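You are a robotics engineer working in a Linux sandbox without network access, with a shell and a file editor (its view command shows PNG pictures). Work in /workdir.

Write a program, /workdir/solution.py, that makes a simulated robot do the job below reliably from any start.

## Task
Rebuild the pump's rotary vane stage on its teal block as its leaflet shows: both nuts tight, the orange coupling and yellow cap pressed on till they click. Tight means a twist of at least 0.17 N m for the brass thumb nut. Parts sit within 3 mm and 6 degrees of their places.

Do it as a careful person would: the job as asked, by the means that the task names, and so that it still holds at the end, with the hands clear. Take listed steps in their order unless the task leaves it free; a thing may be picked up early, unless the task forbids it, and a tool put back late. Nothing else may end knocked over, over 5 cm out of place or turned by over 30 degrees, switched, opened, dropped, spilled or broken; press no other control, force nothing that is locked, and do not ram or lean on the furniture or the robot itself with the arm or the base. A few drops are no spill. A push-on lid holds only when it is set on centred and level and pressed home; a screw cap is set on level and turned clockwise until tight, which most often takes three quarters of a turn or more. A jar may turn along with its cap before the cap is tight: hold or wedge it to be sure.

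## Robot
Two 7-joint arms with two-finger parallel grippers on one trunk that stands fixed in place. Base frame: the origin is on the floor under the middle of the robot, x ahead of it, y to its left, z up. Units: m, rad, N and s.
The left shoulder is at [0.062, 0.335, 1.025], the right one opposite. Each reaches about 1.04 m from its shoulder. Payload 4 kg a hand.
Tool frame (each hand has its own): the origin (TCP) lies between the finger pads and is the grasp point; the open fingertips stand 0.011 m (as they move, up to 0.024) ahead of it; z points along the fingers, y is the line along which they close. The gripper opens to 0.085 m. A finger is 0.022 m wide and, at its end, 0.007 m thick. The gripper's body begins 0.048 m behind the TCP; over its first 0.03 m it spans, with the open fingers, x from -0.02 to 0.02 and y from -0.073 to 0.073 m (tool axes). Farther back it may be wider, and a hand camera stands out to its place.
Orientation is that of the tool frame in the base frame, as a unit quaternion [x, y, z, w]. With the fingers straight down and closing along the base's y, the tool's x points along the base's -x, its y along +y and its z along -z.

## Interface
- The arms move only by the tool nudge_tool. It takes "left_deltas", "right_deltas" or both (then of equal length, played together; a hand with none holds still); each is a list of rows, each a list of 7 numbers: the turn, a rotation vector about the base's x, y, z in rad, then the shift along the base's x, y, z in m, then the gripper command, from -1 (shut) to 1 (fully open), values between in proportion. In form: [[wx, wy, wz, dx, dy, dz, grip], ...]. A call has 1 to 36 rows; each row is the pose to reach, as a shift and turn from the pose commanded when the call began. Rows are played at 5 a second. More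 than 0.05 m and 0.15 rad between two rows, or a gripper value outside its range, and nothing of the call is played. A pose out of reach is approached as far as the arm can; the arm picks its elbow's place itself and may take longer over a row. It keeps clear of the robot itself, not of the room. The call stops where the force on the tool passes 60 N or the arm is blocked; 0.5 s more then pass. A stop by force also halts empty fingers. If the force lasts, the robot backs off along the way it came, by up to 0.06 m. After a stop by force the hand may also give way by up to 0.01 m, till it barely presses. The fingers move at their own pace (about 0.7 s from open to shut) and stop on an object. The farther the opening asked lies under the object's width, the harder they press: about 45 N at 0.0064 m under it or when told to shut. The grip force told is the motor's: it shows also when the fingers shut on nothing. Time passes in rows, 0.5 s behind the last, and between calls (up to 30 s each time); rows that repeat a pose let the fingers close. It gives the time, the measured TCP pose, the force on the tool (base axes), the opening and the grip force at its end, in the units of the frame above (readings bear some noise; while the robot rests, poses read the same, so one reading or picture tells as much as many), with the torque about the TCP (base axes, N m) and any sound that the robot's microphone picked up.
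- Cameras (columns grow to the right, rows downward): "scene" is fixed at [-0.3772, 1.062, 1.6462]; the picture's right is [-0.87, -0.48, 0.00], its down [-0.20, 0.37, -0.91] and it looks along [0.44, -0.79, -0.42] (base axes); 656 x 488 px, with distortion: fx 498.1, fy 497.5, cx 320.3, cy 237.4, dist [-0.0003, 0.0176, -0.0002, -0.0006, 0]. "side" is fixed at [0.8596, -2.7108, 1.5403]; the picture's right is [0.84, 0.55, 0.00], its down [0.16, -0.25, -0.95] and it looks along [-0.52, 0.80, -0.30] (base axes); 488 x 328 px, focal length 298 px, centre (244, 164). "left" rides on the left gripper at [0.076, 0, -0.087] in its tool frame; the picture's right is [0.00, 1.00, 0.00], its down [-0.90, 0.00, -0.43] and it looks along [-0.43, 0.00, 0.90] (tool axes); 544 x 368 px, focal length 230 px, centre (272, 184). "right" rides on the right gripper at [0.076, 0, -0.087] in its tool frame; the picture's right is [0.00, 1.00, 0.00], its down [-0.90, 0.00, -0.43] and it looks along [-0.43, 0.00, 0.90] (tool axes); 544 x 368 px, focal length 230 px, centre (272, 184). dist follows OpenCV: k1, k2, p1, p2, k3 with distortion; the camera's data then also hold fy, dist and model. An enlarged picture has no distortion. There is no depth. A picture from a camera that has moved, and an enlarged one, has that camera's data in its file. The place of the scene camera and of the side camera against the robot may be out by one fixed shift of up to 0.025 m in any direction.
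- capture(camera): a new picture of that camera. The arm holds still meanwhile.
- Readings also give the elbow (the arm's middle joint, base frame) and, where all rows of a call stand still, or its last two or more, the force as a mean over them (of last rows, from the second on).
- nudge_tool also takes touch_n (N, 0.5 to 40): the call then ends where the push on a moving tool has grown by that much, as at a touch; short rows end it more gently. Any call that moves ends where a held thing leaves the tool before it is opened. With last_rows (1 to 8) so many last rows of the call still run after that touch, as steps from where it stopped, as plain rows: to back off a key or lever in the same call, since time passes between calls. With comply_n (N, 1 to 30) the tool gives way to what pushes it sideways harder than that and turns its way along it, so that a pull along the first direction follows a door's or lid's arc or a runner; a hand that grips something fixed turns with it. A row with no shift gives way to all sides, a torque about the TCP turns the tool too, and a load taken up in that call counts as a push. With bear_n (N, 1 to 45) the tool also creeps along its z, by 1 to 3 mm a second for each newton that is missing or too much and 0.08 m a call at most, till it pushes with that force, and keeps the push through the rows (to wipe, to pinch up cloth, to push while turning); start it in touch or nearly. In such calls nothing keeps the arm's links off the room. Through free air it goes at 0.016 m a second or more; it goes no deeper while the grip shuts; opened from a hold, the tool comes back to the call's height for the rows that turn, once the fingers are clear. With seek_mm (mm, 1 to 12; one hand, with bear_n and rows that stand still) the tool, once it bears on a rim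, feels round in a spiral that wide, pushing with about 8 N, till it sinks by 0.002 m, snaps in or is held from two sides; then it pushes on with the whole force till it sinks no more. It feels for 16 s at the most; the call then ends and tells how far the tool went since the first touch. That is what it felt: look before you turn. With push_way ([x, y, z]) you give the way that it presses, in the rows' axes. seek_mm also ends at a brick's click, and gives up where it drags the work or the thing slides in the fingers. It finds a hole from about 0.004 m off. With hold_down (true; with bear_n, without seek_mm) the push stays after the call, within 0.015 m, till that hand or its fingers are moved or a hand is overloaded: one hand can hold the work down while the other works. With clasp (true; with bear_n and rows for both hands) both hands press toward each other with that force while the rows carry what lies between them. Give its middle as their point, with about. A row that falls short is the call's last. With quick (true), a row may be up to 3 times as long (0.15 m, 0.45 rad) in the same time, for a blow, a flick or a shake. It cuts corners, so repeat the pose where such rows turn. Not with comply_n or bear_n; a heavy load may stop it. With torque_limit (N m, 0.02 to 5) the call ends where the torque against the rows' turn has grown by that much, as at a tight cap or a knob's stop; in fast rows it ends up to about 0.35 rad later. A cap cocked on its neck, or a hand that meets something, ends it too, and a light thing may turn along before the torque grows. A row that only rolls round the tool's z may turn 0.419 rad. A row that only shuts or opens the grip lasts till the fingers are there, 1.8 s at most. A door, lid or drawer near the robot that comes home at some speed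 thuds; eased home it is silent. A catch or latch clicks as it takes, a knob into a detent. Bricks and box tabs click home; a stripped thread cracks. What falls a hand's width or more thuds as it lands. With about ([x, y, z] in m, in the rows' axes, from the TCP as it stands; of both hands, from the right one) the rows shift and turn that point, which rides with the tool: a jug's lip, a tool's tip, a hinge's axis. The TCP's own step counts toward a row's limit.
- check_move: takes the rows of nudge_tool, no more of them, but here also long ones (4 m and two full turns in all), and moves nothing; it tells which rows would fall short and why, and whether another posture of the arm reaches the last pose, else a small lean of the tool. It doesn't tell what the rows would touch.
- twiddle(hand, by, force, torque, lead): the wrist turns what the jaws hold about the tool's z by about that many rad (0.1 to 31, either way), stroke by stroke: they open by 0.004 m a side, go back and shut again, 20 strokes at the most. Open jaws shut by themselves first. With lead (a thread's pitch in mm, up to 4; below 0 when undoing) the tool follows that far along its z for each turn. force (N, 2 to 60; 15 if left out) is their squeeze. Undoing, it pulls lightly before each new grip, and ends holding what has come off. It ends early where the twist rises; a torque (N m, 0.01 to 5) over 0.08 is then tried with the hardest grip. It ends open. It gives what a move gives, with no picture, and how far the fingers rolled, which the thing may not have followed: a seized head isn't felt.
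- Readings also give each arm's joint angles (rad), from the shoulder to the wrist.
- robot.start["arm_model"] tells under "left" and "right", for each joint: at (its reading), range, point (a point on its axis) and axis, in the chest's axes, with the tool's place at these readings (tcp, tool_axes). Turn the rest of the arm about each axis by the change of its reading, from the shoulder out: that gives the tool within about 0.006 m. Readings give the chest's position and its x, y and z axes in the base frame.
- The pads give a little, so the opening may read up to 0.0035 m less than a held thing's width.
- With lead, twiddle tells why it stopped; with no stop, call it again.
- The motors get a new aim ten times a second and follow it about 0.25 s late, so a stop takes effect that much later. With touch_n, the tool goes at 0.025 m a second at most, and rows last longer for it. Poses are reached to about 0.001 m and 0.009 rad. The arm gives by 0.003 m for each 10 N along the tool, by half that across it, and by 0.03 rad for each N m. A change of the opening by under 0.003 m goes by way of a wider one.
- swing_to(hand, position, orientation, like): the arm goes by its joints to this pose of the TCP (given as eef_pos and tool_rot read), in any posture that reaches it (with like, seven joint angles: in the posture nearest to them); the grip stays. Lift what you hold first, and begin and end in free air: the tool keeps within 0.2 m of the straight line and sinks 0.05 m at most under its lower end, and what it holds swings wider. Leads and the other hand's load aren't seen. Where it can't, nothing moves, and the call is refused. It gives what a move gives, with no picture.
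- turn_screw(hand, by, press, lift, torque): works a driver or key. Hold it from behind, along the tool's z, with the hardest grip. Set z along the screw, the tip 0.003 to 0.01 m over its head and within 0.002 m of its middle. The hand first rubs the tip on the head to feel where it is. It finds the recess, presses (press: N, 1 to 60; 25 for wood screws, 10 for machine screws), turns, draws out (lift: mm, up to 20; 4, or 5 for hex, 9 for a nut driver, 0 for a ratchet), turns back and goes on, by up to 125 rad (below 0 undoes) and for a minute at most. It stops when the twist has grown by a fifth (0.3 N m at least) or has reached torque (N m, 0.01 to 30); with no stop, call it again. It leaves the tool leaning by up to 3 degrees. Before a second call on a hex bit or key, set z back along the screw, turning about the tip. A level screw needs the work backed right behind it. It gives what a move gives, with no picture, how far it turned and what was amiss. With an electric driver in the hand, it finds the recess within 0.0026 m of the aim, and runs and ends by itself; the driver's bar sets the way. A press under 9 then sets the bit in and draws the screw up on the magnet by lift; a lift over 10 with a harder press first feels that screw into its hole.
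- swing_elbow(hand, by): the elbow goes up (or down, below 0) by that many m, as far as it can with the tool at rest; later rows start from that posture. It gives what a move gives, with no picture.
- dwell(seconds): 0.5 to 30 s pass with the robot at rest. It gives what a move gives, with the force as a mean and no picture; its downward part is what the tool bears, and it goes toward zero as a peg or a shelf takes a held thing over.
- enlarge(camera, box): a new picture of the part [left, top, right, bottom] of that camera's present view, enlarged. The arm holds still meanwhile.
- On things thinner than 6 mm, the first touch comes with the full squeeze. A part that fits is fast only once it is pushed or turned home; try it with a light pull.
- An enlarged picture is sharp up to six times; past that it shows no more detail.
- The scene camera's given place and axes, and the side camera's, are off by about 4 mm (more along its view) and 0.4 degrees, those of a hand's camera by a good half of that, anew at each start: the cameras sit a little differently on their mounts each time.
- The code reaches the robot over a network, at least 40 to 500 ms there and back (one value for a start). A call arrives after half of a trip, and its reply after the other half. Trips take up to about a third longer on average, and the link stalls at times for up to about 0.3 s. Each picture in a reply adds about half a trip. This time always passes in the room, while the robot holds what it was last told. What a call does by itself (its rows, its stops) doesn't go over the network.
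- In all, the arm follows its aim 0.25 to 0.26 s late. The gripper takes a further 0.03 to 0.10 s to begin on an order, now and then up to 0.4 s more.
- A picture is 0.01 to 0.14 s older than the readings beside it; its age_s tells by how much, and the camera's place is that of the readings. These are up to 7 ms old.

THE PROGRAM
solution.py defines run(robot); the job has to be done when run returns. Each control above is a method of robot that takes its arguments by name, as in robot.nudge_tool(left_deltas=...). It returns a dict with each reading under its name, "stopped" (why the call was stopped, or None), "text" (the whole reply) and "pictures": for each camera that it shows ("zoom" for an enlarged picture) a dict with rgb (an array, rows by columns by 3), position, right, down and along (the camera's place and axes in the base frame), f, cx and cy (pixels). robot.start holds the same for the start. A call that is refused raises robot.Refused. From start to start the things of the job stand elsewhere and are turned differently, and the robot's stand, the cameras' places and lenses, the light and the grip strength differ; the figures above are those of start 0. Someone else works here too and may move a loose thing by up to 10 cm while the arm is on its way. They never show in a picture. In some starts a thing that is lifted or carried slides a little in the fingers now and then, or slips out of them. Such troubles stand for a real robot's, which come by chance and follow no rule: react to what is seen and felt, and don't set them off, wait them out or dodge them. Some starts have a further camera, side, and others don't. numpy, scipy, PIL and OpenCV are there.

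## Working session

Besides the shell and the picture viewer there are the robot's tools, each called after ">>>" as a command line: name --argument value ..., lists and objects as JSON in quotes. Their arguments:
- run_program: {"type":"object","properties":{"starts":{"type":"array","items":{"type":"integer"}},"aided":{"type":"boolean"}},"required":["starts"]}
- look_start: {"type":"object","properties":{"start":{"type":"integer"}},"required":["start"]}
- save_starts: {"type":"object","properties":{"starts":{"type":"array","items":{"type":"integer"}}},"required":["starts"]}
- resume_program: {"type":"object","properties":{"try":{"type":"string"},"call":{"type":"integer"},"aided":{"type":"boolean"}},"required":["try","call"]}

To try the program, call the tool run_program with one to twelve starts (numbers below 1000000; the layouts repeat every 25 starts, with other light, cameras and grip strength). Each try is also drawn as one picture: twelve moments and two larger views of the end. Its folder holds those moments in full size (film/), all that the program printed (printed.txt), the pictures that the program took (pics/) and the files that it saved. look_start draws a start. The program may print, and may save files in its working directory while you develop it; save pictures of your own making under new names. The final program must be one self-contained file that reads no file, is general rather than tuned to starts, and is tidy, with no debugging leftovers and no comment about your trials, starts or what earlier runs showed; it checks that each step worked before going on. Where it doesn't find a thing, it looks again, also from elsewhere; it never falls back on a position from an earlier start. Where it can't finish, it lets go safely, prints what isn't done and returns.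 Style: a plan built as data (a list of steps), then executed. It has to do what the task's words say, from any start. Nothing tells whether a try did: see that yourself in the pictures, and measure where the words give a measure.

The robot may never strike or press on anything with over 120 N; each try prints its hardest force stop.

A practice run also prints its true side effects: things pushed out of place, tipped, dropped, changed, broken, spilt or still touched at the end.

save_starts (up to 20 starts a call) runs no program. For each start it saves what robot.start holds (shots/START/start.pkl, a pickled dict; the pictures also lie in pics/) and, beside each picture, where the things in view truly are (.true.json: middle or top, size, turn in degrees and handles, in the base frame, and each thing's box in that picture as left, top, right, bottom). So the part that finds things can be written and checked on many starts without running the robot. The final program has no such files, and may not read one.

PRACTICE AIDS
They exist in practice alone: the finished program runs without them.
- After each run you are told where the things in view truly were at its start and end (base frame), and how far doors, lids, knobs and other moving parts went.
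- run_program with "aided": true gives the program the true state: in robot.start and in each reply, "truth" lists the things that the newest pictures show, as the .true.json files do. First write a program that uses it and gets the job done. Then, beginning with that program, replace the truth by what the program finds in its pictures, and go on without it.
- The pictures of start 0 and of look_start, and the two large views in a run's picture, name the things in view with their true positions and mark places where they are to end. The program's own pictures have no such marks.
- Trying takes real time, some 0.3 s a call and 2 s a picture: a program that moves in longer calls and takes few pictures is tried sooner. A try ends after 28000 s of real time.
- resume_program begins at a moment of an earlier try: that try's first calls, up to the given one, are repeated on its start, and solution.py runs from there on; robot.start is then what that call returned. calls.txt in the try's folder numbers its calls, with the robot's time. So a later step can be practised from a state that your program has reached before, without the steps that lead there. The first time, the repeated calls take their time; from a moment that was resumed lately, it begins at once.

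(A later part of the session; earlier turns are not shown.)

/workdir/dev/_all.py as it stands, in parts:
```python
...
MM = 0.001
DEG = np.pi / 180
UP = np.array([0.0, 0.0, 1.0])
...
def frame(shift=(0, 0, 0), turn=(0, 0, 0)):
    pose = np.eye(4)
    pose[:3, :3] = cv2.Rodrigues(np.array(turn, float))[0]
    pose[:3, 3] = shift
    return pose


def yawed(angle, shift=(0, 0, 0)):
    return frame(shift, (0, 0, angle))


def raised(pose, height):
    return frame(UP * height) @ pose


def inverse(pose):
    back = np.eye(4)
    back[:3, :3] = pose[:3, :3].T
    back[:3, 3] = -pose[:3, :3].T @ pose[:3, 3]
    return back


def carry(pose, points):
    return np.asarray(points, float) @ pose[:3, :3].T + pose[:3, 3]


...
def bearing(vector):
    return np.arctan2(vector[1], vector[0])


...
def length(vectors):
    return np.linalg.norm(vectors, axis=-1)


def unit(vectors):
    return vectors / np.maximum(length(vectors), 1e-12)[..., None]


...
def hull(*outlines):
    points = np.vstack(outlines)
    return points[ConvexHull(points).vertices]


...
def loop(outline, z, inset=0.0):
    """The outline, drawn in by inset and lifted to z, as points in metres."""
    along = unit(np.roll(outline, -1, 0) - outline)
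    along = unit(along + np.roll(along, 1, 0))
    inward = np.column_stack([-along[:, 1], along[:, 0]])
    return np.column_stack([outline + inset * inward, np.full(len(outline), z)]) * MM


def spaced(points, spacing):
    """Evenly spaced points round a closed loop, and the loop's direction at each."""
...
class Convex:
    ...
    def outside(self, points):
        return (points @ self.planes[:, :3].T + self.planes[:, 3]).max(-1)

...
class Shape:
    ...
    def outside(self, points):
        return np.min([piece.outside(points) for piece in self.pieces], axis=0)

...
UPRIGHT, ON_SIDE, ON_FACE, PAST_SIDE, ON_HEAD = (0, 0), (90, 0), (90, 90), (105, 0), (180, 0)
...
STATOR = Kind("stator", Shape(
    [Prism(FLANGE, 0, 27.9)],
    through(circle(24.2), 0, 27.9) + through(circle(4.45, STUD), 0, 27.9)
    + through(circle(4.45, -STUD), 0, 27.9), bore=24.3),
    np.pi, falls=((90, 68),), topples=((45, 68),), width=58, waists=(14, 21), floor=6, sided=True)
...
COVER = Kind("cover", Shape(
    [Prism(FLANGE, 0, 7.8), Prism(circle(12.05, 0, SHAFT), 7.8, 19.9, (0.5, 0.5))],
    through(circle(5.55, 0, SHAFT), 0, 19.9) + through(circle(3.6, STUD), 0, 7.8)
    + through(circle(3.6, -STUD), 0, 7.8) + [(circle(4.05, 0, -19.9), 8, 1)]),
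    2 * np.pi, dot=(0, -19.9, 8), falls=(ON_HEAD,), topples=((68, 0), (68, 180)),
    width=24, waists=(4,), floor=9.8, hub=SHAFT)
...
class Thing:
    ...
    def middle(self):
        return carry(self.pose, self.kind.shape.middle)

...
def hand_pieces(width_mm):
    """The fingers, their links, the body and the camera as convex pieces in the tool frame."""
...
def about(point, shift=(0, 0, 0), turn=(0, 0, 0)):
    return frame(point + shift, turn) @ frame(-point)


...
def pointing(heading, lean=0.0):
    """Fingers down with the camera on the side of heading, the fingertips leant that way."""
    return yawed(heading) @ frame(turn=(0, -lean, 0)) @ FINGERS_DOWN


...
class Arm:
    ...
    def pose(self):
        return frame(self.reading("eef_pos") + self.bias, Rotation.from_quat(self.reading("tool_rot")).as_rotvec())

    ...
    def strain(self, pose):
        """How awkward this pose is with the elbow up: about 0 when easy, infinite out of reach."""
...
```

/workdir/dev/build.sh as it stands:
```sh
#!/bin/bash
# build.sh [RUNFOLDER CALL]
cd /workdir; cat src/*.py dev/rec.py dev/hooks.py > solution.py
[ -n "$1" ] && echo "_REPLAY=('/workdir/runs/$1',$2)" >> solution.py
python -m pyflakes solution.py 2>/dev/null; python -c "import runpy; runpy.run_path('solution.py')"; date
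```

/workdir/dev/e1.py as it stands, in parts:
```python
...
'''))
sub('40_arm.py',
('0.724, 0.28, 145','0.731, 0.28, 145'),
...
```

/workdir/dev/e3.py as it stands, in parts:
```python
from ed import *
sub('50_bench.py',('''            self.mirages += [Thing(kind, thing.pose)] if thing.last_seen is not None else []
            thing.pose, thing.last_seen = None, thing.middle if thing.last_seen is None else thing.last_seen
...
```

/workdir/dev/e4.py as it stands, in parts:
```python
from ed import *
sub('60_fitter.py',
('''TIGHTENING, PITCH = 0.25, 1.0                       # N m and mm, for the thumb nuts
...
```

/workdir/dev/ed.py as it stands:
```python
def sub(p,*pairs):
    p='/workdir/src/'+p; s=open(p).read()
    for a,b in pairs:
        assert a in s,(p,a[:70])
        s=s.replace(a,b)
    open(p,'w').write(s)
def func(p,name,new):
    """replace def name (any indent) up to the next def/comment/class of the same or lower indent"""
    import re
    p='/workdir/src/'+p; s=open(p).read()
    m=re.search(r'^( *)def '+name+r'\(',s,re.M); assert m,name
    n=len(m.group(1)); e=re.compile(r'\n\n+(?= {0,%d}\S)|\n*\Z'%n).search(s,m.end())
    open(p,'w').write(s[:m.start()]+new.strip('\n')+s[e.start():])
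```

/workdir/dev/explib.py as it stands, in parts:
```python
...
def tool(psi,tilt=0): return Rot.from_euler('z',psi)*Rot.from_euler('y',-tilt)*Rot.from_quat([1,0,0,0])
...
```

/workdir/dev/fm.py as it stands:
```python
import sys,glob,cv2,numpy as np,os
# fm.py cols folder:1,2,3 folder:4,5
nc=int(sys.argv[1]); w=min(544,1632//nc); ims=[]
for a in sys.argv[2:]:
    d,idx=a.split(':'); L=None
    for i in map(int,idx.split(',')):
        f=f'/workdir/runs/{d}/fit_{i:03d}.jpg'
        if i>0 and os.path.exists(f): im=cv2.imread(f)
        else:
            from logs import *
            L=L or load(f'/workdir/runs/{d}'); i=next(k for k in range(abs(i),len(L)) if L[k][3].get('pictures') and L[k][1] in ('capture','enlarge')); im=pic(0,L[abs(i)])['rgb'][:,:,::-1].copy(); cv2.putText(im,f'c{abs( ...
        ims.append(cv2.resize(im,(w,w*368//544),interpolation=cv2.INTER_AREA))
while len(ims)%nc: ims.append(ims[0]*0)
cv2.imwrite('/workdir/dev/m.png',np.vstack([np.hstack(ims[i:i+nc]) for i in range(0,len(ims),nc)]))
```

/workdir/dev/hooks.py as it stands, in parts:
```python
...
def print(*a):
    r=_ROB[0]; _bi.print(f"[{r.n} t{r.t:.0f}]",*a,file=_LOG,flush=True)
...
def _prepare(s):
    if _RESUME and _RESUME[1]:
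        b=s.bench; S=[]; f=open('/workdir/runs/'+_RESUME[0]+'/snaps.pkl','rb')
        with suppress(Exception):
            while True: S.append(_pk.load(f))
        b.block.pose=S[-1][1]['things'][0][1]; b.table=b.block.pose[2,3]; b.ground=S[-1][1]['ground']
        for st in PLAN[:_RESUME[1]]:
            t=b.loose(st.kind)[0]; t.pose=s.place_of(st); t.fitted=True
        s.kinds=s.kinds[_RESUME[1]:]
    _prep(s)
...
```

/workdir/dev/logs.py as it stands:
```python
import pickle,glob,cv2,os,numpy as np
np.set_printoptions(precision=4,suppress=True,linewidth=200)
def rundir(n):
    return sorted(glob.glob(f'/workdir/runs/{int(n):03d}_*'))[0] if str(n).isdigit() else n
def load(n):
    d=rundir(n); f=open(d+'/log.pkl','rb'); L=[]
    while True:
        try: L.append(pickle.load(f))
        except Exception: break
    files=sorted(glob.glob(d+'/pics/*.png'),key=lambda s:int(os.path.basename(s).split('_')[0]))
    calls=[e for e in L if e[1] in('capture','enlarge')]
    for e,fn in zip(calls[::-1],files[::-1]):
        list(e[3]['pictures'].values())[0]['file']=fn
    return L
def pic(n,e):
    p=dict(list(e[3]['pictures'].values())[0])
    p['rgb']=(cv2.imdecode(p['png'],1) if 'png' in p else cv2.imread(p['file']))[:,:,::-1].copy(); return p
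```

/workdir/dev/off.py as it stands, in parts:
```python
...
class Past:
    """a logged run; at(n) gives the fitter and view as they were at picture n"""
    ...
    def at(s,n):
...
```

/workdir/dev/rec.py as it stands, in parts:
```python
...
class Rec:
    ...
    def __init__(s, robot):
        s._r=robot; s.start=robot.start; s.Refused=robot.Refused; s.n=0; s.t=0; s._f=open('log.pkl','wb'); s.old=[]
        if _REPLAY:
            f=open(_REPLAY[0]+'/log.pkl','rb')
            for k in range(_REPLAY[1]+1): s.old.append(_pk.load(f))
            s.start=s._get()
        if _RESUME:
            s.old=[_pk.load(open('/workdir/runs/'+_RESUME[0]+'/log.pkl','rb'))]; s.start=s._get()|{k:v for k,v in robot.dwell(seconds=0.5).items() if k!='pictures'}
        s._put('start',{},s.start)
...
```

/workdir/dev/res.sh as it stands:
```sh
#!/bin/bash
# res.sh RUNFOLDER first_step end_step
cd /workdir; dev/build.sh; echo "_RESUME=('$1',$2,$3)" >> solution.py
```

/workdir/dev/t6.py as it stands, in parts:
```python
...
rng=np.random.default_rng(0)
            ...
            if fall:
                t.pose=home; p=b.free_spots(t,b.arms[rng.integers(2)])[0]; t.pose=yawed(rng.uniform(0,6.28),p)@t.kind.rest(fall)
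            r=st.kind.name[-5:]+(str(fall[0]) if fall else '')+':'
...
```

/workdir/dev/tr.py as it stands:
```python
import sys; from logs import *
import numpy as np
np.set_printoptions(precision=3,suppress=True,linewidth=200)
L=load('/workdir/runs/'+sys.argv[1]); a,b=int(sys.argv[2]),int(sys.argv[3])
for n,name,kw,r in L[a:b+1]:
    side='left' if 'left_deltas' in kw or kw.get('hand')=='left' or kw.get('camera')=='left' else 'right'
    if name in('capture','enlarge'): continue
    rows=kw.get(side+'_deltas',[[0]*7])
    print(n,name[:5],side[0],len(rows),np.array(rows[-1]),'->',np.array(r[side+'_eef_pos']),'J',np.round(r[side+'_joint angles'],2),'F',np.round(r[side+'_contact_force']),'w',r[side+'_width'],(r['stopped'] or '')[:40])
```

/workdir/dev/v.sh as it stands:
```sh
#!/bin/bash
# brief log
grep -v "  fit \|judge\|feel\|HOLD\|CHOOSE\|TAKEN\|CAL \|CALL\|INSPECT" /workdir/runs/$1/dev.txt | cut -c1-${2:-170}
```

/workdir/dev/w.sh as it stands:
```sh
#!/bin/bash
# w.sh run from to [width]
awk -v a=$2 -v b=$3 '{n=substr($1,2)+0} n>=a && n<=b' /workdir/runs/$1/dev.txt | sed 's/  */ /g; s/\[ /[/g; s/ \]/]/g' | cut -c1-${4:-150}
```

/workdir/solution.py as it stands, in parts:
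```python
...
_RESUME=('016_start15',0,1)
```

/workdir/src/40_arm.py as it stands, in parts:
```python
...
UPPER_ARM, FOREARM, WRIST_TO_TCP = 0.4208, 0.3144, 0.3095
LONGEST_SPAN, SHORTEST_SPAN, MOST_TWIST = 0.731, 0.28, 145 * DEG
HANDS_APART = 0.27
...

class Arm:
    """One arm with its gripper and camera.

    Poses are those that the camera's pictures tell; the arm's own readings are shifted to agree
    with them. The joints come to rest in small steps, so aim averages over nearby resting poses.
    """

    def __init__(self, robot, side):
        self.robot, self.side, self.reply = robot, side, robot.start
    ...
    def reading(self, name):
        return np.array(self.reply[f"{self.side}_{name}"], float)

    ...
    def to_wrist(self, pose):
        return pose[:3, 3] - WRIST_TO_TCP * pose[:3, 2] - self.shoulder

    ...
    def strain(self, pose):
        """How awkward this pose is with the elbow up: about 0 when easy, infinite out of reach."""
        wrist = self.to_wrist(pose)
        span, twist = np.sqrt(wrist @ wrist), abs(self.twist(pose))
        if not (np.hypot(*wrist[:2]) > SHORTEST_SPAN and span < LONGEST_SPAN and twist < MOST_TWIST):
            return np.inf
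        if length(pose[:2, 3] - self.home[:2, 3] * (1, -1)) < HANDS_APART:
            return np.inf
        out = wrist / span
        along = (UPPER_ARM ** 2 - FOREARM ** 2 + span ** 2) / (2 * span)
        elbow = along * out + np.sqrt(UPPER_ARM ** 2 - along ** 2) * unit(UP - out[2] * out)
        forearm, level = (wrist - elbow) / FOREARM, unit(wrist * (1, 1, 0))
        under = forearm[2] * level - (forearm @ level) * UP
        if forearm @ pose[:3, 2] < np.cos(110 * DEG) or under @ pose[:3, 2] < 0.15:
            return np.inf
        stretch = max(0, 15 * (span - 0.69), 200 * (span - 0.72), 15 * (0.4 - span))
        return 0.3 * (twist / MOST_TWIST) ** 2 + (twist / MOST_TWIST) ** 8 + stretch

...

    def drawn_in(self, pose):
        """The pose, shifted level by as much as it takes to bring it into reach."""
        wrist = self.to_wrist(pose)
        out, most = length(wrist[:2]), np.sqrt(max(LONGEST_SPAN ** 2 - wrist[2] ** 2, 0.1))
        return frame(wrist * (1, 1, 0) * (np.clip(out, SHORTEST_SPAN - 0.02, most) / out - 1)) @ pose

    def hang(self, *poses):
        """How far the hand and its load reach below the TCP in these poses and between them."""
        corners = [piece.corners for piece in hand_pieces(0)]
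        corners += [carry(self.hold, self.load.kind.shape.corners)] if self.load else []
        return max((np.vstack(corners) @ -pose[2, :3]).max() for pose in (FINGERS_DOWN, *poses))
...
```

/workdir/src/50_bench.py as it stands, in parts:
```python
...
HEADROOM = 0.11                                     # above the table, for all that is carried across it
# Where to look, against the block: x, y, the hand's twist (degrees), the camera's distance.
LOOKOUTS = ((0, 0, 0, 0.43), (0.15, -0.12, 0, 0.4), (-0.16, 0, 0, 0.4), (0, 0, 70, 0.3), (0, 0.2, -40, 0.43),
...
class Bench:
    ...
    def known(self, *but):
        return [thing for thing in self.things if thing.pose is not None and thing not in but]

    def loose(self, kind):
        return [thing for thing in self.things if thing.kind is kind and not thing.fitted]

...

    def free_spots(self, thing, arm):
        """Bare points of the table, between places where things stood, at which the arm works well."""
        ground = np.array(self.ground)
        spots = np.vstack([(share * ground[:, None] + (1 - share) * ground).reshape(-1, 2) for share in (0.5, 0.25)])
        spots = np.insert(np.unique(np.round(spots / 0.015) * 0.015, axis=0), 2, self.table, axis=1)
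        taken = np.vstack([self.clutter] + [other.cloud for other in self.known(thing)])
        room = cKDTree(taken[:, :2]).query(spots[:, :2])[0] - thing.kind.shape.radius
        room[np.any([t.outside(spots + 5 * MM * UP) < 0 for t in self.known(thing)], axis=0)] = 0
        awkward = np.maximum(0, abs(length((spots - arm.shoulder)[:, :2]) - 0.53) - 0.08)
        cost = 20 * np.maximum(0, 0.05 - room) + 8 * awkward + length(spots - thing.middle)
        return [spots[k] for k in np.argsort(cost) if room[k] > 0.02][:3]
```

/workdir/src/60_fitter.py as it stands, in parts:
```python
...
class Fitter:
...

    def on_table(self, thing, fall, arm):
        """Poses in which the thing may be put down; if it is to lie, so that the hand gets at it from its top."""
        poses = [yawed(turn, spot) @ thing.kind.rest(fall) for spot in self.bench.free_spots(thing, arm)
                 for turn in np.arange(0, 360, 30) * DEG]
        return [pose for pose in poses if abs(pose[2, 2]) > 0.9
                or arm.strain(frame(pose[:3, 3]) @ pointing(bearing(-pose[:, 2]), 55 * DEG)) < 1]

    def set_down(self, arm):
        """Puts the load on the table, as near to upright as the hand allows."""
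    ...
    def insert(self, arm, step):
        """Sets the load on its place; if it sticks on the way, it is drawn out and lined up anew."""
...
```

View /workdir/dev/m.png

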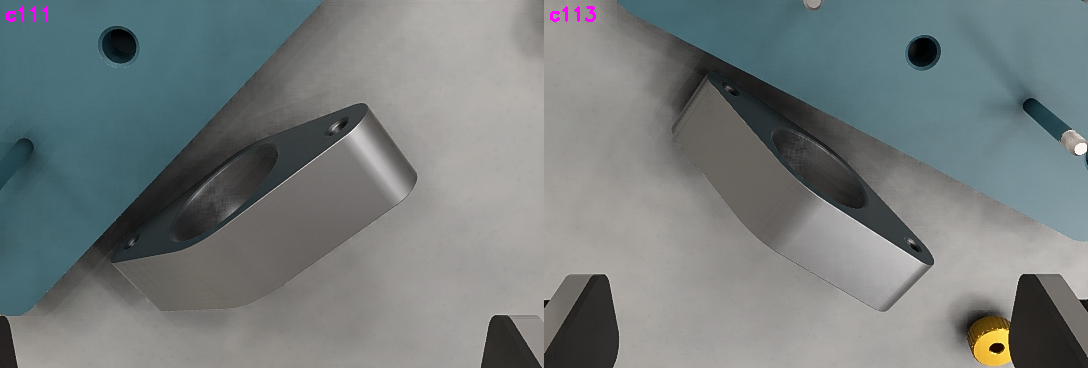

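```bash
cd /workdir/dev && python - <<'E'
from ed import *
func('50_bench.py','free_spots','''
    def free_places(self, thing, fall, arm):
        """Poses in which the thing may lie so on bare table, between places where things stood.

        They are those of the three spots that suit the arm best. What is to topple gets room for that.
        """
        ground, others, rest = np.array(self.ground), self.known(thing), thing.kind.rest(fall)
        spots = np.vstack([(share * ground[:, None] + (1 - share) * ground).reshape(-1, 2) for share in (0.5, 0.25)])
        spots = np.insert(np.unique(np.round(spots / 0.015) * 0.015, axis=0), 2, self.table, axis=1)
        spots = spots[np.all([other.outside(spots + 5 * MM * UP) > 0 for other in others], axis=0)]
        taken = cKDTree(np.vstack([self.clutter] + [other.cloud for other in others])[:, :2])
        corners = carry(rest, thing.kind.shape.corners) / MM
        outline = hull(corners[:, :2], corners[:, :2] - np.outer(corners[:, 2], (fall in thing.kind.topples, 0)))
        footprint = np.vstack([spaced(loop(share * outline, 0), 0.012)[0] for share in (1, 0.4)])
        turns = np.arange(0, 360, 30) * DEG
        room = np.array([taken.query((spots[:, None] + carry(yawed(turn), footprint))[..., :2])[0].min(1) for turn in turns])
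        awkward = np.maximum(0, abs(length((spots - arm.shoulder)[:, :2]) - 0.53) - 0.08)
        cost = 20 * np.maximum(0, 0.05 - room).mean(0) + 8 * awkward + length(spots - thing.middle)
        best = [k for k in np.argsort(cost) if room[:, k].max() > ELBOW_ROOM][:3]
        return [yawed(turn, spots[k]) @ rest for k in best for turn in turns[room[:, k] > ELBOW_ROOM]]
''')
sub('50_bench.py',('# Where to look','ELBOW_ROOM = 0.018                                  # round a thing that is put down\n# Where to look'))
func('60_fitter.py','on_table','''
    def on_table(self, thing, fall, arm):
        """Poses in which the thing may be put down; if it is to lie, so that the hand gets at it from its top."""
        poses = self.bench.free_places(thing, fall, arm)
        if fall in (UPRIGHT, ON_HEAD) or thing.kind in (STATOR, COVER):
            return poses
        return [pose for pose in poses if arm.strain(frame(pose[:3, 3]) @ pointing(bearing(-pose[:, 2]), 55 * DEG)) < 1]
''')
s=open('t6.py').read()
s=s.replace("p=b.free_spots(t,b.arms[rng.integers(2)])[0];","p=(*Thing(t.kind,(b.free_places(t,UPRIGHT,b.arms[rng.integers(2)])+[home])[0]).middle[:2],0.74);")
open('t6.py','w').write(s)
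s=open('hooks.py').read()
s=s.replace("if _RESUME and _RESUME[1]:","if _RESUME:").replace("        s.kinds=s.kinds[_RESUME[1]:]","        s.kinds=s.kinds[_RESUME[1]:]; b.loose(s.kinds[0])[0].last_seen=b.block.middle")
open('hooks.py','w').write(s)
E
(timeout 550 python t6.py f 1 3 5 > /tmp/a.txt &) ; timeout 550 python t6.py f 2 4 6; sleep 10; cat /tmp/a.txt; ./res.sh 016_start15 0 1
```

```text
2 tator90:r0>45>l0 rotor90:l30 rotor90:l30 vane90:l30>0>l0 vane90:l50>0>l0 vane90:l0>90>l30>0>l0 vane90:r50>0>l0 cover180:l0>180>r52>68>l0 b nut90:r30>0>l0 b nut47:l47>0>l0 b nut180:l30>90>l45>0>l0 b nut90:l30>0>l0 b nut47:l20>0>l0 b nut180:l30>90>l35>0>l0 pling90:r35>0>l0 pling180:r35>90>r38>0>l0 ainer76:l20>0>l0 ainer180:l20>105>l20>0>l0 oppet90:l45 oppet180:l52>90>l60 cap90:r30>0>l0 cap180:r30>90>r30>0>l0 22s
4 tator90:r0>45>l0 rotor90:r30 rotor90:l30 vane90:r30>0>r0 vane90:l50>0>l0 vane90:l35>0>l0 vane90:r50>0>r0 cover180:r52>68>r0 b nut90:r30>0>l0 b nut47:l47>0>l0 b nut180:l30>90>l35>0>l0 b nut90:r30>0>r0 b nut47:r47>0>l0 b nut180:r20>105>r30>0>l0 pling90:l35>0>r0 pling180:r30>90>r38>0>r0 ainer76:r20>0>r0 ainer180:r20>105>r20>0>r0 oppet90:l52 oppet180:r20>105>l45 cap90:r30>0>r0 cap180:l38>90>r30>0>r0 23s
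6 tator90:r0>45>l0 rotor90:l56 rotor90:l59 vane90:l0>90>l30>0>l0 vane90:l0>90>r35>0>l0 vane90:r45>0>l0 vane90:r35>0>l0 cover180:r52>68>l8 b nut90:r30>0>r8 b nut47:l47>0>l0 b nut180:r30>90>l30>0>l0 b nut90:l30>0>l0 b nut47:l47>0>l0 b nut180:l30>90>l45>0>l0 pling90:l30>0>l0 pling180:l30>90>l45>0>l0 ainer76:r20>0>l8 ainer180:l20>105>l20>0>l0 oppet90:r0>90>r60 oppet180:r20>105>r60 cap90:l30>0>r0 cap180:r30>90>r30>0>r0 21s
1 tator90:l0>45>l0 rotor90:r30>0>l0 rotor90:l35 vane90:l30>0>l0 vane90:r50>0>l0 vane90:l45>0>l0 vane90:r50>0>l0 cover180:l0>180>r52>68>l0 b nut90:l0>90>l30>0>r0 b nut47:l47>0>r0 b nut180:r52>90>l30>0>r0 b nut90:r38>0>r0 b nut47:l20>0>l0 b nut180:l30>90>r45>0>r0 pling90:l38>0>r0 pling180:l30>90>r30>0>r0 ainer76:l20>0>l0 ainer180:r20>105>l20>0>l0 oppet90:l30>0>r0 oppet180:l30>90>l45 cap90:r30>0>r0 cap180:l45>90>r30>0>r0 21s
3 tator90:l0>45>l0 rotor90:r30 rotor90:l38 vane90:r0>90>r30>0>l0 vane90:l0>90>l50>0>l0 vane90:l30>0>l0 vane90:r30>0>l0 cover180:r52>68>r16 b nut90:l45>0>l0 b nut47:r20>0>r16 b nut180:l30>90>l35>0>l0 b nut90:l38>0>l0 b nut47:l39>0>l0 b nut180:l20>105>l38>0>l0 pling90:l38>0>l0 pling180:l20>105>l35>0>l0 ainer76:l52>0>l0 ainer180:l20>105>r20>0>l0 oppet90:l52 oppet180:l30>90>l0>90>l0>90>l45 cap90:r30>0>l8 cap180:l30>90>l30>0>l0 28s
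5 tator90:r0>45>r0 rotor90:r30 rotor90:l52 vane90:r30>0>r0 vane90:r30>0>r0 vane90:l45>0>l16 vane90:l50>0>l16 cover180:r0>180>l52>68>r0 b nut90:r0>90>r30>0>r0 b nut47:r20>0>r0 b nut180:l30>90>r30>0>r0 b nut90:l30>0>r0 b nut47:l39>0>r0 b nut180:l30>90>l30>0>r0 pling90:r38>0>r0 pling180:l30>90>l38>0>r0 ainer76:r20>0>r0 ainer180:r20>105>r20>0>r0 oppet90:r38 oppet180:r30>90>r60 cap90:r30>0>r0 cap180:r30>90>r30>0>r0 18s
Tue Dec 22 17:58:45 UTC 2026
```

>>> resume_program --try "016_start15" --call 103

```text
start 15: the program ran to its end; ended at 284 s after 97 calls; force stops 0; side effects: none; picture: runs/018_start15/film.png
truly, at the start (base frame, m): pump block middle [0.554, 0.109, 0.775], turned 20.0 degrees; pump stator middle [0.487, 0.262, 0.754], turned 64.0 degrees; slotted rotor middle [0.781, -0.04, 0.782], turned -42.0 degrees; pump vane middle [0.715, -0.114, 0.771], turned -42.0 degrees; pump vane middle [0.746, -0.079, 0.771], turned -42.0 degrees; stator cover middle [0.409, 0.011, 0.75], turned -42.0 degrees; inlet strainer middle [0.608, -0.252, 0.752], turned 24.0 degrees; exhaust poppet middle [0.683, -0.151, 0.757], turned -42.0 degrees; brass thumb nut middle [0.756, 0.02, 0.748], turned -61.0 degrees; brass thumb nut middle [0.408, 0.174, 0.748], turned 167.0 degrees; drive coupling middle [0.656, -0.065, 0.75], turned 13.0 degrees; exhaust cap middle [0.53, -0.102, 0.755], turned -26.0 degrees; funnel lid middle [0.732, -0.315, 0.753], turned -45.0 degrees; funnel cup middle [0.767, -0.202, 0.774], turned -45.0 degrees; rotor stand middle [0.732, -0.095, 0.753], turned -42.0 degrees; rubber bung middle [0.81, -0.286, 0.751], turned -45.0 degrees
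truly, at the end (base frame, m): pump block middle [0.554, 0.109, 0.775], turned 20.0 degrees; pump stator middle [0.5, 0.255, 0.754], turned -116.0 degrees; slotted rotor middle [0.781, -0.04, 0.782], turned -42.0 degrees; pump vane middle [0.715, -0.114, 0.771], turned -42.0 degrees; pump vane middle [0.746, -0.079, 0.771], turned -42.0 degrees; stator cover middle [0.409, 0.011, 0.75], turned -42.0 degrees; inlet strainer middle [0.608, -0.252, 0.752], turned 24.0 degrees; exhaust poppet middle [0.683, -0.151, 0.757], turned -42.0 degrees; brass thumb nut middle [0.756, 0.02, 0.748], turned -61.0 degrees; brass thumb nut middle [0.408, 0.174, 0.748], turned 167.0 degrees; drive coupling middle [0.656, -0.065, 0.75], turned 13.0 degrees; exhaust cap middle [0.53, -0.102, 0.755], turned -26.0 degrees; rotary vane stage leaflet middle [0.828, 0.221, 0.873], turned -51.0 degrees; rotor stand middle [0.732, -0.095, 0.753], turned -42.0 degrees
```

```bash
cd /workdir/dev && ./w.sh 018_start15 50 100 170 | grep -v "  fit\|judge" | tail -40
```

```text
[59 t222] EXAMINE stator [541.25 196.59 769.48] yaw 10.8 tilt 90.0
[59 t222] CHOOSE stator None 0.2s
[59 t222] CHOOSE stator None 0.0s
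[59 t222] CHOOSE stator ('left', 'twist 28 lean 0') 0.3s
[61 t228] fit stator [0.29 0.15 0.] [0. 0. -0.24] q=0.95 z=769.5
[63 t230] fit stator [1.02 0.11 0.] [0. 0. 0.1] q=0.92 z=769.5
[65 t233] feel 5 True [-0.09 0.21 -1.54] [0.3 0. 0.]
[67 t234] fit stator [0.66 0.59 0.] [0. 0. 0.09] q=0.83 z=769.5
[67 t234] TAKEN stator 0.0275 [0.75 1.18 -0.24] yaw 0.3 tilt 0.4
[68 t236] feel 12 True [0.15 -0.19 0.36] [0.8 -0.4 -5.]
[71 t243] HOLD True [-0.11 0.07 0.07] [0.02 0.04 -0.11] q=0.97 0.0275
[72 t249] feel 4 True [-0.21 0.44 -1.25] [0. 0.4 -4.8]
[73 t249] HOLD False [-2.98 -0.1 0.53] [0.01 2.92 -0.01] q=0.98 0.0275
[74 t253] feel 4 False [0.94 0.11 2.29] [0.3 0. -3.2]
[78 t258] the left arm fell short of a pose
[78 t258] CHOOSE stator ('right', 'twist -12 lean 45') 0.2s
[80 t261] the left arm fell short of a pose
[80 t261] CHOOSE stator ('right', 'twist -12 lean 45') 0.2s
[82 t264] the left arm fell short of a pose
[82 t264] CHOOSE stator ('right', 'twist -12 lean 45') 0.2s
[84 t267] the left arm fell short of a pose
[84 t267] CHOOSE stator ('right', 'twist -12 lean 45') 0.2s
[86 t270] the left arm fell short of a pose
[86 t270] CHOOSE stator ('right', 'twist -12 lean 45') 0.2s
[88 t272] the left arm fell short of a pose
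[88 t272] CHOOSE stator ('right', 'twist -12 lean 45') 0.2s
[90 t276] the left arm fell short of a pose
[90 t276] CHOOSE stator ('right', 'twist -12 lean 45') 0.2s
[92 t278] the left arm fell short of a pose
[92 t278] CHOOSE stator ('right', 'twist -12 lean 45') 0.2s
[94 t281] the left arm fell short of a pose
[94 t281] Gave up: Trouble('9 tries did not do it')
[94 t281] Not done: stator over the studs; rotor into the stator; first vane into its slot; second vane into its slot; cover on, red dot to red dot; first nut on and tigh
[96 t284] END cpu 37.723123897
```

```bash
cd /workdir/dev && python tr.py 018_start15 68 82 | cut -c1-220; python - <<'E'
from logs import *
L=load('/workdir/runs/018_start15')
for n in (76,77,78,79,80): print(n,[l for l in L[n][3]['text'].split('\n') if not l.startswith(('left_','right_','chest'))],L[n][3]['left_elbow'])
print(L[0][3]['arm_model']['left']['range'])
E
```

```text
68 nudge l 5 [ 0.     0.     0.     0.     0.     0.022 -1.   ] -> [0.546 0.183 0.822] J [ 0.11  0.74 -0.3   1.58  0.26  0.86 -0.7 ] F [ 1. -0. -5.] w 0.0275 
69 nudge l 22 [-0.675  0.562 -1.64  -0.044  0.072  0.087 -1.   ] -> [0.501 0.255 0.909] J [-0.13  1.16 -0.74  0.83  0.36  2.05  1.09] F [ 0. -1. -5.] w 0.0275 
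70 nudge l 1 [-0.     0.007 -0.015 -0.     0.001  0.    -1.   ] -> [0.501 0.256 0.909] J [-0.11  1.15 -0.7   0.83  0.34  2.05  1.12] F [ 0. -0. -4.] w 0.0275 
72 nudge l 26 [-0.004  0.002 -0.003  0.    -0.    -0.102 -1.   ] -> [0.501 0.256 0.806] J [-0.11  1.28 -0.66  0.88  0.39  1.88  1.15] F [ 0.  0. -5.] w 0.0275 
74 nudge l 10 [ 0.036  0.    -0.036  0.    -0.005 -0.018 -1.   ] -> [0.502 0.251 0.791] J [-0.06  1.32 -0.64  0.84  0.41  1.89  1.16] F [ 0.  0. -3.] w 0.0275 stopped in row 10 (left hand): the force
75 nudge l 1 [ 0.     0.     0.     0.     0.     0.    -0.165] -> [0.502 0.252 0.792] J [-0.07  1.31 -0.64  0.86  0.41  1.88  1.16] F [1. 0. 0.] w 0.0353 
76 nudge l 5 [ 0.     0.     0.     0.032 -0.003  0.032 -0.165] -> [0.533 0.249 0.824] J [-0.01  1.34 -0.63  0.63  0.42  2.05  1.22] F [ 0.  0. -1.] w 0.0353 
77 nudge l 12 [-0.019 -0.785  0.099 -0.051 -0.019  0.067  1.   ] -> [0.534 0.249 0.849] J [ 0.1   1.25 -0.16  0.62  0.06  2.05  1.39] F [ 1.  0. -0.] w 0.0849 
78 nudge l 3 [-0.     0.003 -0.001 -0.001  0.    -0.026  1.   ] -> [0.532 0.25  0.823] J [ 0.09  1.28 -0.16  0.65  0.07  2.    1.39] F [-1.  1.  0.] w 0.0849 
79 nudge l 22 [ 0.52  -0.494  1.704 -0.156  0.222  0.218  1.   ] -> [0.533 0.25  0.855] J [ 0.09  1.23 -0.16  0.64  0.07  2.05  1.38] F [-0. -0.  1.] w 0.0849 
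80 nudge l 3 [ 0.002  0.007 -0.003 -0.001 -0.    -0.032  1.   ] -> [0.532 0.25  0.824] J [ 0.09  1.28 -0.16  0.65  0.07  2.01  1.39] F [-0. -1.  0.] w 0.0849 
81 nudge l 22 [ 0.522 -0.493  1.704 -0.156  0.221  0.218  1.   ] -> [0.532 0.25  0.862] J [ 0.09  1.22 -0.17  0.65  0.07  2.05  1.38] F [0. 0. 0.] w 0.0849 
82 nudge l 4 [-0.001  0.015 -0.002 -0.    -0.    -0.038  1.   ] -> [0.531 0.251 0.824] J [ 0.09  1.27 -0.17  0.65  0.07  2.    1.39] F [ 1. -0. -0.] w 0.0849 
76 ['t: 255.5', "left joints allow a turn about the tool's z of: [1.745, -4.712]"] [0.4707, 0.3443, 1.1288]
77 ['t: 257.1', 'left hand out of reach, approached as far as the arm can: row 2 (row 2: joint 6 at its end (1 is at the shoulder); short by 0.011 m and 0.017 rad)', "left joints allow a turn about the tool's z of: [1.745, -4.538]"] [0.4604, 0.2947, 1.1588]
78 ['t: 258.4', "left joints allow a turn about the tool's z of: [1.745, -4.712]"] [0.4584, 0.2999, 1.1484]
79 ['t: 259.9', 'left hand out of reach, approached as far as the arm can: row 2 (row 2: joint 6 at its end (1 is at the shoulder); short by 0.015 m and 0.0 rad)', "left joints allow a turn about the tool's z of: [1.745, -4.538]"] [0.4533, 0.2996, 1.1662]
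80 ['t: 261.2', "left joints allow a turn about the tool's z of: [1.745, -4.712]"] [0.4624, 0.2998, 1.1471]
[[-3.05433, 3.05433], [-2.19911, 2.19911], [-3.05433, 3.05433], [0.03491, 2.53073], [-3.05433, 3.05433], [-2.04204, 2.04204], [-3.05433, 3.05433]]
```

```bash
cd /workdir/dev && python - <<'E'
from ed import *
sub('40_arm.py',('LONGEST_SPAN, SHORTEST_SPAN, MOST_TWIST = 0.731, 0.28, 145 * DEG','LONGEST_SPAN, SHORTEST_SPAN, MOST_TWIST, MOST_BEND = 0.731, 0.28, 145 * DEG, 110 * DEG'),
('''        out = wrist / span
        along = (UPPER_ARM ** 2 - FOREARM ** 2 + span ** 2) / (2 * span)
        elbow = along * out + np.sqrt(UPPER_ARM ** 2 - along ** 2) * unit(UP - out[2] * out)
        forearm, level = (wrist - elbow) / FOREARM, unit(wrist * (1, 1, 0))
''','''        forearm, level = forearm_to(wrist), unit(wrist * (1, 1, 0))
'''),('np.cos(110 * DEG)','np.cos(MOST_BEND)'),
('''class Arm:''','''def forearm_to(wrist):
    """The forearm's direction when the wrist is there, seen from the shoulder, and the elbow is up."""
    out, span = unit(wrist), np.clip(length(wrist), SHORTEST_SPAN, LONGEST_SPAN)
    along = (UPPER_ARM ** 2 - FOREARM ** 2 + span ** 2) / (2 * span)
    return ((span - along) * out - np.sqrt(UPPER_ARM ** 2 - along ** 2) * unit(UP - out[2] * out)) / FOREARM


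class Arm:'''))
func('40_arm.py','drawn_in','''
    def drawn_in(self, pose):
        """The pose, leant outward and shifted level by as much as it takes to bring it into reach."""
        wrist = self.to_wrist(pose)
        excess = max(0, np.arccos(np.clip(forearm_to(wrist) @ pose[:3, 2], -1, 1)) - MOST_BEND)
        pose = about(pose[:3, 3], turn=0.6 * excess * unit(np.cross(wrist, UP))) @ pose
        wrist = self.to_wrist(pose)
        out, most = length(wrist[:2]), np.sqrt(max(LONGEST_SPAN ** 2 - wrist[2] ** 2, 0.1))
        return frame(wrist * (1, 1, 0) * (np.clip(out, SHORTEST_SPAN - 0.02, most) / out - 1)) @ pose
''')
E
cat > t10.py <<'E'
from off import *
P=Past('018_start15'); f,arm,view=P.at(73)
for n in (69,74,76,77,79):
    arm.reply=P.L[n][3]; p=arm.pose
    bend=lambda p: np.arccos(forearm_to(arm.to_wrist(p))@p[:3,2])/DEG
    print(n,bend(p),arm.reading('joint angles')[5]/DEG,[(round(bend(raised(p,h))),round(bend(arm.drawn_in(raised(p,h))))) for h in (0,.03,.06,.1,.2)])
E
python t10.py; python fm.py 2 018_start15:71,73
```

```text
69 115.06695451058364 117.28446066327952 [(115, 111), (119, 112), (123, 113), (129, 114), (150, 115)]
74 105.56482018403413 108.51820639777792 [(106, 106), (108, 108), (111, 110), (115, 111), (128, 114)]
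76 115.20100374645413 117.28446066327952 [(115, 110), (118, 110), (121, 110), (126, 111), (145, 110)]
77 117.5544344137444 117.68553111987107 [(118, 110), (121, 110), (124, 111), (130, 111), (147, 113)]
79 117.33475372090388 117.39905222230567 [(117, 110), (121, 110), (124, 111), (130, 111), (147, 113)]
```

View /workdir/dev/m.png

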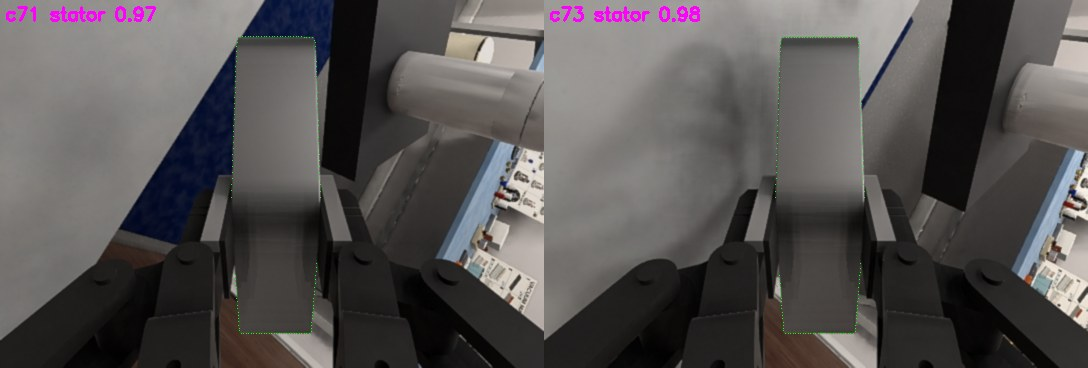

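```bash
cd /workdir/dev && python - <<'E'
from ed import *
func('50_bench.py','risk','''
    def risk(self, tool, opening):
        """A cost for the hand being over something of unknown height: the lower, the higher."""
        near, count = self.clutter[length((self.clutter - tool[:3, 3] + 0.1 * tool[:3, 2])[:, :2]) < 0.22], 0
        for height, cost in ((0.025, 3.0), (0.07, 1.2), (0.135, 0), (0.2, 0), (0.27, 0)):
            points = carry(inverse(tool), near + height * UP)
            points = points[length(points[:, :2]) < 0.11]
            count += sum((piece.outside(points) < 4 * MM).sum() for piece in hand_pieces(round(opening / MM)))
            if count > 2 and cost:
                return cost
        return min(1.2, 0.2 + count / 50) if count > 2 else 0.0
''')
func('40_arm.py','effort','''
    def effort(self, pose):
        """The strain of coming down to this pose from a little above it; leaning inward adds to it."""
        inward = max(0, -pose[:2, 2] @ unit(pose[:2, 3] - self.shoulder[:2]))
        return max(self.strain(pose), self.strain(raised(pose, 0.055))) + 2 * inward ** 2
''')
E
./res.sh 016_start15 0 1
```

```text
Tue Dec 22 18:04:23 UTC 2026
```

>>> resume_program --try "016_start15" --call 103

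```text
start 15: the program ran to its end; ended at 302 s after 110 calls; force stops 0; side effects: none; picture: runs/019_start15/film.png
truly, at the start (base frame, m): pump block middle [0.554, 0.109, 0.775], turned 20.0 degrees; pump stator middle [0.487, 0.262, 0.754], turned 64.0 degrees; slotted rotor middle [0.781, -0.04, 0.782], turned -42.0 degrees; pump vane middle [0.715, -0.114, 0.771], turned -42.0 degrees; pump vane middle [0.746, -0.079, 0.771], turned -42.0 degrees; stator cover middle [0.409, 0.011, 0.75], turned -42.0 degrees; inlet strainer middle [0.608, -0.252, 0.752], turned 24.0 degrees; exhaust poppet middle [0.683, -0.151, 0.757], turned -42.0 degrees; brass thumb nut middle [0.756, 0.02, 0.748], turned -61.0 degrees; brass thumb nut middle [0.408, 0.174, 0.748], turned 167.0 degrees; drive coupling middle [0.656, -0.065, 0.75], turned 13.0 degrees; exhaust cap middle [0.53, -0.102, 0.755], turned -26.0 degrees; funnel lid middle [0.732, -0.315, 0.753], turned -45.0 degrees; funnel cup middle [0.767, -0.202, 0.774], turned -45.0 degrees; rotor stand middle [0.732, -0.095, 0.753], turned -42.0 degrees; rubber bung middle [0.81, -0.286, 0.751], turned -45.0 degrees
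truly, at the end (base frame, m): pump block middle [0.554, 0.109, 0.775], turned 20.0 degrees; pump stator middle [0.554, 0.109, 0.778], turned 19.0 degrees; stator cover middle [0.409, 0.011, 0.75], turned -42.0 degrees; inlet strainer middle [0.608, -0.252, 0.752], turned 24.0 degrees; exhaust poppet middle [0.683, -0.151, 0.757], turned -42.0 degrees; brass thumb nut middle [0.756, 0.02, 0.748], turned -61.0 degrees; brass thumb nut middle [0.408, 0.174, 0.748], turned 167.0 degrees; drive coupling middle [0.656, -0.065, 0.75], turned 13.0 degrees; exhaust cap middle [0.53, -0.102, 0.755], turned -26.0 degrees; door lever middle [0.538, 0.766, 1.021], turned to -0.0 degrees (shut 0.0, open 40.0); door middle [0.334, 0.97, 0.999], turned to 0.0 degrees (shut 0.0, open 100.0)
truly, parts that move: door lever turns from 0 (shut) to 40 (open) degrees: -0 at the start, -0 to -0 on the way, -0 at the end; door turns from 0 (shut) to 100 (open) degrees: 0 at the start, 0 to 0 on the way, 0 at the end
```

```bash
cd /workdir/dev && ./w.sh 019_start15 59 200 150 | grep -v "  fit\|judge\|feel" | tail -30
```

```text
[59 t222] CHOOSE stator ('left', 'twist 28 lean 0') 0.3s
[61 t228] fit stator [0.37 0.15 0.] [0. 0. -0.22] q=0.97 z=769.0
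[63 t230] fit stator [-0.17 -0.27 0.] [0. 0. 0.02] q=0.91 z=769.0
[67 t234] fit stator [2.43 0.27 0.] [0. 0. 0.19] q=0.84 z=769.0
[67 t234] TAKEN stator 0.0277 [1.52 1.5 -0.05] yaw 0.0 tilt 0.2
[69 t239] the stator has slipped out of the fingers
[85 t263] EXAMINE stator [521.16 225.6 740.03] yaw 156.0 tilt 0.0
[85 t263] CHOOSE stator ('left', 'twist -11 lean 0') 0.0s
[87 t270] fit stator [0.06 0.23 0.] [0. 0. -0.06] q=1.00 z=740.0
[89 t274] fit stator [0.28 -0.19 0.] [0. 0. 0.02] q=0.99 z=740.0
[93 t279] fit stator [0.15 0.01 0.] [0. 0. -0.02] q=0.98 z=740.0
[93 t279] TAKEN stator 0.058 [-1.43 -0.02 -0.62] yaw 0.3 tilt 0.1
[96 t285] HOLD True [-0.05 0.03 0.34] [-0.01 0.16 0.] q=0.97 0.058
[97 t285] fit block [0.09 -0.26 0.] [0. 0. 0.03] q=0.92 z=740.0
[99 t286] fit block [0.01 0.32 0.] [0. 0. -0.02] q=0.95 z=740.0
[102 t289] HOLD True [-0.07 0.05 0.19] [-0.02 0.09 -0.09] q=0.98 0.058
[107 t297] fit block [-0.15 -0.34 0.] [0. 0. 0.02] q=0.94 z=740.0
[108 t297] INSPECT stator [-0.26 -0.16 -1.1] yaw -0.3 tilt 0.1 q=1.00
[108 t297] Done: stator over the studs
[108 t297] Done: rotor into the stator
[108 t297] Done: first vane into its slot
[108 t297] Done: second vane into its slot
[108 t297] Done: cover on, red dot to red dot
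[108 t297] Done: first nut on and tight
[108 t297] Done: second nut on and tight
[108 t297] Done: coupling pressed on the shaft
[108 t297] Done: strainer into IN
[108 t297] Done: poppet into OUT
[108 t297] Done: cap pressed on over the poppet
[109 t302] END cpu 50.165282052
```

```bash
cd /workdir/dev && ./res.sh 016_start18 0 1
```

```text
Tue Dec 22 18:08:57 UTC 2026
```

>>> resume_program --try "016_start18" --call 48

```text
start 18: the program ran to its end; ended at 860 s after 523 calls; force stops 0; side effects: none; picture: runs/020_start18/film.png
truly, at the start (base frame, m): pump block middle [0.627, 0.162, 0.775], turned -141.0 degrees; pump stator middle [0.513, 0.262, 0.754], turned 154.0 degrees; slotted rotor middle [0.752, 0.134, 0.782], turned -47.0 degrees; pump vane middle [0.68, 0.067, 0.771], turned -47.0 degrees; pump vane middle [0.714, 0.099, 0.771], turned -47.0 degrees; stator cover middle [0.36, 0.178, 0.75], turned -53.0 degrees; inlet strainer middle [0.545, -0.031, 0.752], turned 28.0 degrees; exhaust poppet middle [0.644, 0.034, 0.757], turned -47.0 degrees; brass thumb nut middle [0.434, 0.055, 0.748], turned 162.0 degrees; brass thumb nut middle [0.567, 0.324, 0.748], turned -171.0 degrees; drive coupling middle [0.83, 0.056, 0.75], turned 136.0 degrees; exhaust cap middle [0.68, -0.101, 0.755], turned -104.0 degrees; rotary vane stage leaflet middle [0.75, 0.416, 0.873], turned -43.0 degrees; funnel lid middle [0.732, -0.173, 0.753], turned -45.0 degrees; funnel cup middle [0.767, -0.06, 0.774], turned -45.0 degrees; rubber bung middle [0.81, -0.145, 0.751], turned -45.0 degrees
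truly, at the end (base frame, m): pump block middle [0.627, 0.162, 0.775], turned -141.0 degrees; pump stator middle [0.584, 0.203, 0.768], turned -154.0 degrees; slotted rotor middle [0.752, 0.134, 0.782], turned -47.0 degrees; pump vane middle [0.68, 0.067, 0.771], turned -47.0 degrees; pump vane middle [0.714, 0.099, 0.771], turned -47.0 degrees; stator cover middle [0.36, 0.178, 0.75], turned -53.0 degrees; inlet strainer middle [0.545, -0.031, 0.752], turned 28.0 degrees; exhaust poppet middle [0.644, 0.034, 0.757], turned -47.0 degrees; brass thumb nut middle [0.434, 0.055, 0.748], turned 162.0 degrees; brass thumb nut middle [0.567, 0.324, 0.748], turned -171.0 degrees; drive coupling middle [0.83, 0.056, 0.75], turned 136.0 degrees; exhaust cap middle [0.68, -0.101, 0.755], turned -104.0 degrees
```

```bash
cd /workdir/dev && ./v.sh 020_start18 | grep -v "Done" | tail -12; ./res.sh 016_start21 8 9
```

```text
[407 t665]   EXAMINE thumb nut [567.53 324.7  738.98] yaw -0.3 tilt 0.0
[412 t677]   EXAMINE stator None
[412 t677]   no stator shows from anywhere
[447 t729]   EXAMINE stator None
[451 t738]   EXAMINE thumb nut [434.06  55.41 738.98] yaw 0.5 tilt 0.0
[451 t738]   no stator shows from anywhere
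[517 t845]   EXAMINE rotor stand [697.99  84.35 738.98] yaw 132.9 tilt 0.0
[521 t852]   EXAMINE stator None
[521 t852]   no stator shows from anywhere
[521 t852] Gave up: Trouble('9 tries did not do it')
[521 t852] Not done: stator over the studs; rotor into the stator; first vane into its slot; second vane into its slot; cover on, red dot to red dot; first nut on and tig
[522 t860] END cpu 410.757777694
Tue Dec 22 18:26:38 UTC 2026
```

>>> resume_program --try "016_start21" --call 369

```text
start 21: the program ran to its end; ended at 1192 s after 103 calls; force stops 0; side effects: none; picture: runs/021_start21/film.png
truly, at the start (base frame, m): pump block middle [0.619, -0.027, 0.775], turned -70.0 degrees; pump stator middle [0.421, -0.038, 0.754], turned 133.0 degrees; slotted rotor middle [0.765, -0.144, 0.782], turned -42.0 degrees; pump vane middle [0.698, -0.217, 0.771], turned -42.0 degrees; pump vane middle [0.73, -0.182, 0.771], turned -42.0 degrees; stator cover middle [0.473, 0.09, 0.75], turned -119.0 degrees; inlet strainer middle [0.573, 0.245, 0.752], turned 133.0 degrees; exhaust poppet middle [0.665, -0.253, 0.757], turned -42.0 degrees; brass thumb nut middle [0.512, -0.188, 0.748], turned -98.0 degrees; brass thumb nut middle [0.367, 0.098, 0.748], turned 72.0 degrees; drive coupling middle [0.675, 0.084, 0.75], turned 73.0 degrees; exhaust cap middle [0.761, 0.007, 0.755], turned 26.0 degrees; rotor stand middle [0.715, -0.198, 0.753], turned -42.0 degrees; funnel cup middle [0.803, -0.237, 0.774], turned -45.0 degrees; funnel lid middle [0.767, -0.35, 0.753], turned -45.0 degrees; rubber bung middle [0.845, -0.322, 0.751], turned -45.0 degrees
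truly, at the end (base frame, m): pump block middle [0.619, -0.027, 0.775], turned -70.0 degrees; pump stator middle [0.619, -0.027, 0.778], turned -70.0 degrees; pump vane middle [0.616, -0.012, 0.777], turned -70.0 degrees; pump vane middle [0.627, -0.04, 0.777], turned 110.0 degrees; stator cover middle [0.619, -0.027, 0.802], turned -70.0 degrees; inlet strainer middle [0.589, 0.057, 0.76], turned -20.0 degrees; exhaust poppet middle [0.665, -0.253, 0.757], turned -42.0 degrees; brass thumb nut middle [0.635, -0.072, 0.808], turned -122.0 degrees; brass thumb nut middle [0.603, 0.018, 0.808], turned 59.0 degrees; drive coupling middle [0.621, -0.026, 0.823], turned 62.0 degrees; exhaust cap middle [0.761, 0.007, 0.755], turned 26.0 degrees; door lever middle [0.573, 0.731, 1.021], turned to -0.0 degrees (shut 0.0, open 40.0); door middle [0.369, 0.935, 0.999], turned to 0.0 degrees (shut 0.0, open 100.0)
truly, parts that move: door lever turns from 0 (shut) to 40 (open) degrees: -0 at the start, -0 to -0 on the way, -0 at the end; door turns from 0 (shut) to 100 (open) degrees: 0 at the start, 0 to 0 on the way, 0 at the end
```

```bash
cd /workdir/dev && ./v.sh 021_start21 | grep -v "Done" | tail -22; ./res.sh 016_start14 6 7
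```

```text
[41 t1070]   EXAMINE strainer [591.06 165.56 765.46] yaw 179.1 tilt 180.0
[61 t1113]   EXAMINE strainer [604.53 161.58 749.99] yaw 49.8 tilt 72.4
[61 t1113]   SETDOWN strainer [604.53 161.58 749.99] yaw 49.8 tilt 72.4
[77 t1150]   SETDOWN strainer [615.   180.   740.46] yaw 60.0 tilt 0.0
[102 t1192] END cpu 27.419094829
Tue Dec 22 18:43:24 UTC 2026
```

>>> resume_program --try "016_start14" --call 222

```text
start 14: the program ran to its end; ended at 792 s after 109 calls; force stops 0; side effects: none; picture: runs/022_start14/film.png
truly, at the start (base frame, m): pump block middle [0.59, -0.216, 0.775], turned 87.0 degrees; pump stator middle [0.633, -0.022, 0.754], turned -5.0 degrees; slotted rotor middle [0.659, -0.444, 0.782], turned -93.0 degrees; pump vane middle [0.561, -0.44, 0.771], turned -93.0 degrees; pump vane middle [0.608, -0.442, 0.771], turned -93.0 degrees; stator cover middle [0.406, -0.177, 0.75], turned 166.0 degrees; inlet strainer middle [0.34, -0.276, 0.752], turned -165.0 degrees; exhaust poppet middle [0.512, -0.437, 0.757], turned -93.0 degrees; brass thumb nut middle [0.49, -0.303, 0.748], turned 109.0 degrees; brass thumb nut middle [0.676, -0.215, 0.748], turned 27.0 degrees; drive coupling middle [0.424, -0.348, 0.75], turned -113.0 degrees; exhaust cap middle [0.663, -0.362, 0.755], turned -83.0 degrees; funnel cup middle [0.5, -0.535, 0.774], turned -90.0 degrees; rubber bung middle [0.47, -0.625, 0.751], turned -90.0 degrees; funnel lid middle [0.395, -0.59, 0.753], turned -90.0 degrees; side-arm flask middle [0.591, -0.603, 0.792], turned 60.0 degrees
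truly, at the end (base frame, m): pump block middle [0.59, -0.216, 0.775], turned 87.0 degrees; pump stator middle [0.59, -0.216, 0.778], turned 87.0 degrees; slotted rotor middle [0.588, -0.216, 0.788], turned -93.0 degrees; pump vane middle [0.589, -0.202, 0.777], turned 88.0 degrees; pump vane middle [0.587, -0.231, 0.777], turned -92.0 degrees; stator cover middle [0.59, -0.216, 0.802], turned 87.0 degrees; inlet strainer middle [0.34, -0.276, 0.752], turned -165.0 degrees; exhaust poppet middle [0.512, -0.437, 0.757], turned -93.0 degrees; brass thumb nut middle [0.587, -0.264, 0.808], turned -133.0 degrees; brass thumb nut middle [0.593, -0.168, 0.808], turned 13.0 degrees; drive coupling middle [0.424, -0.348, 0.75], turned -113.0 degrees; exhaust cap middle [0.663, -0.362, 0.755], turned -83.0 degrees; funnel lid middle [0.395, -0.59, 0.753], turned -90.0 degrees; funnel cup middle [0.5, -0.535, 0.774], turned -90.0 degrees; rubber bung middle [0.47, -0.625, 0.751], turned -90.0 degrees; side-arm flask middle [0.591, -0.603, 0.792], turned 60.0 degrees
```

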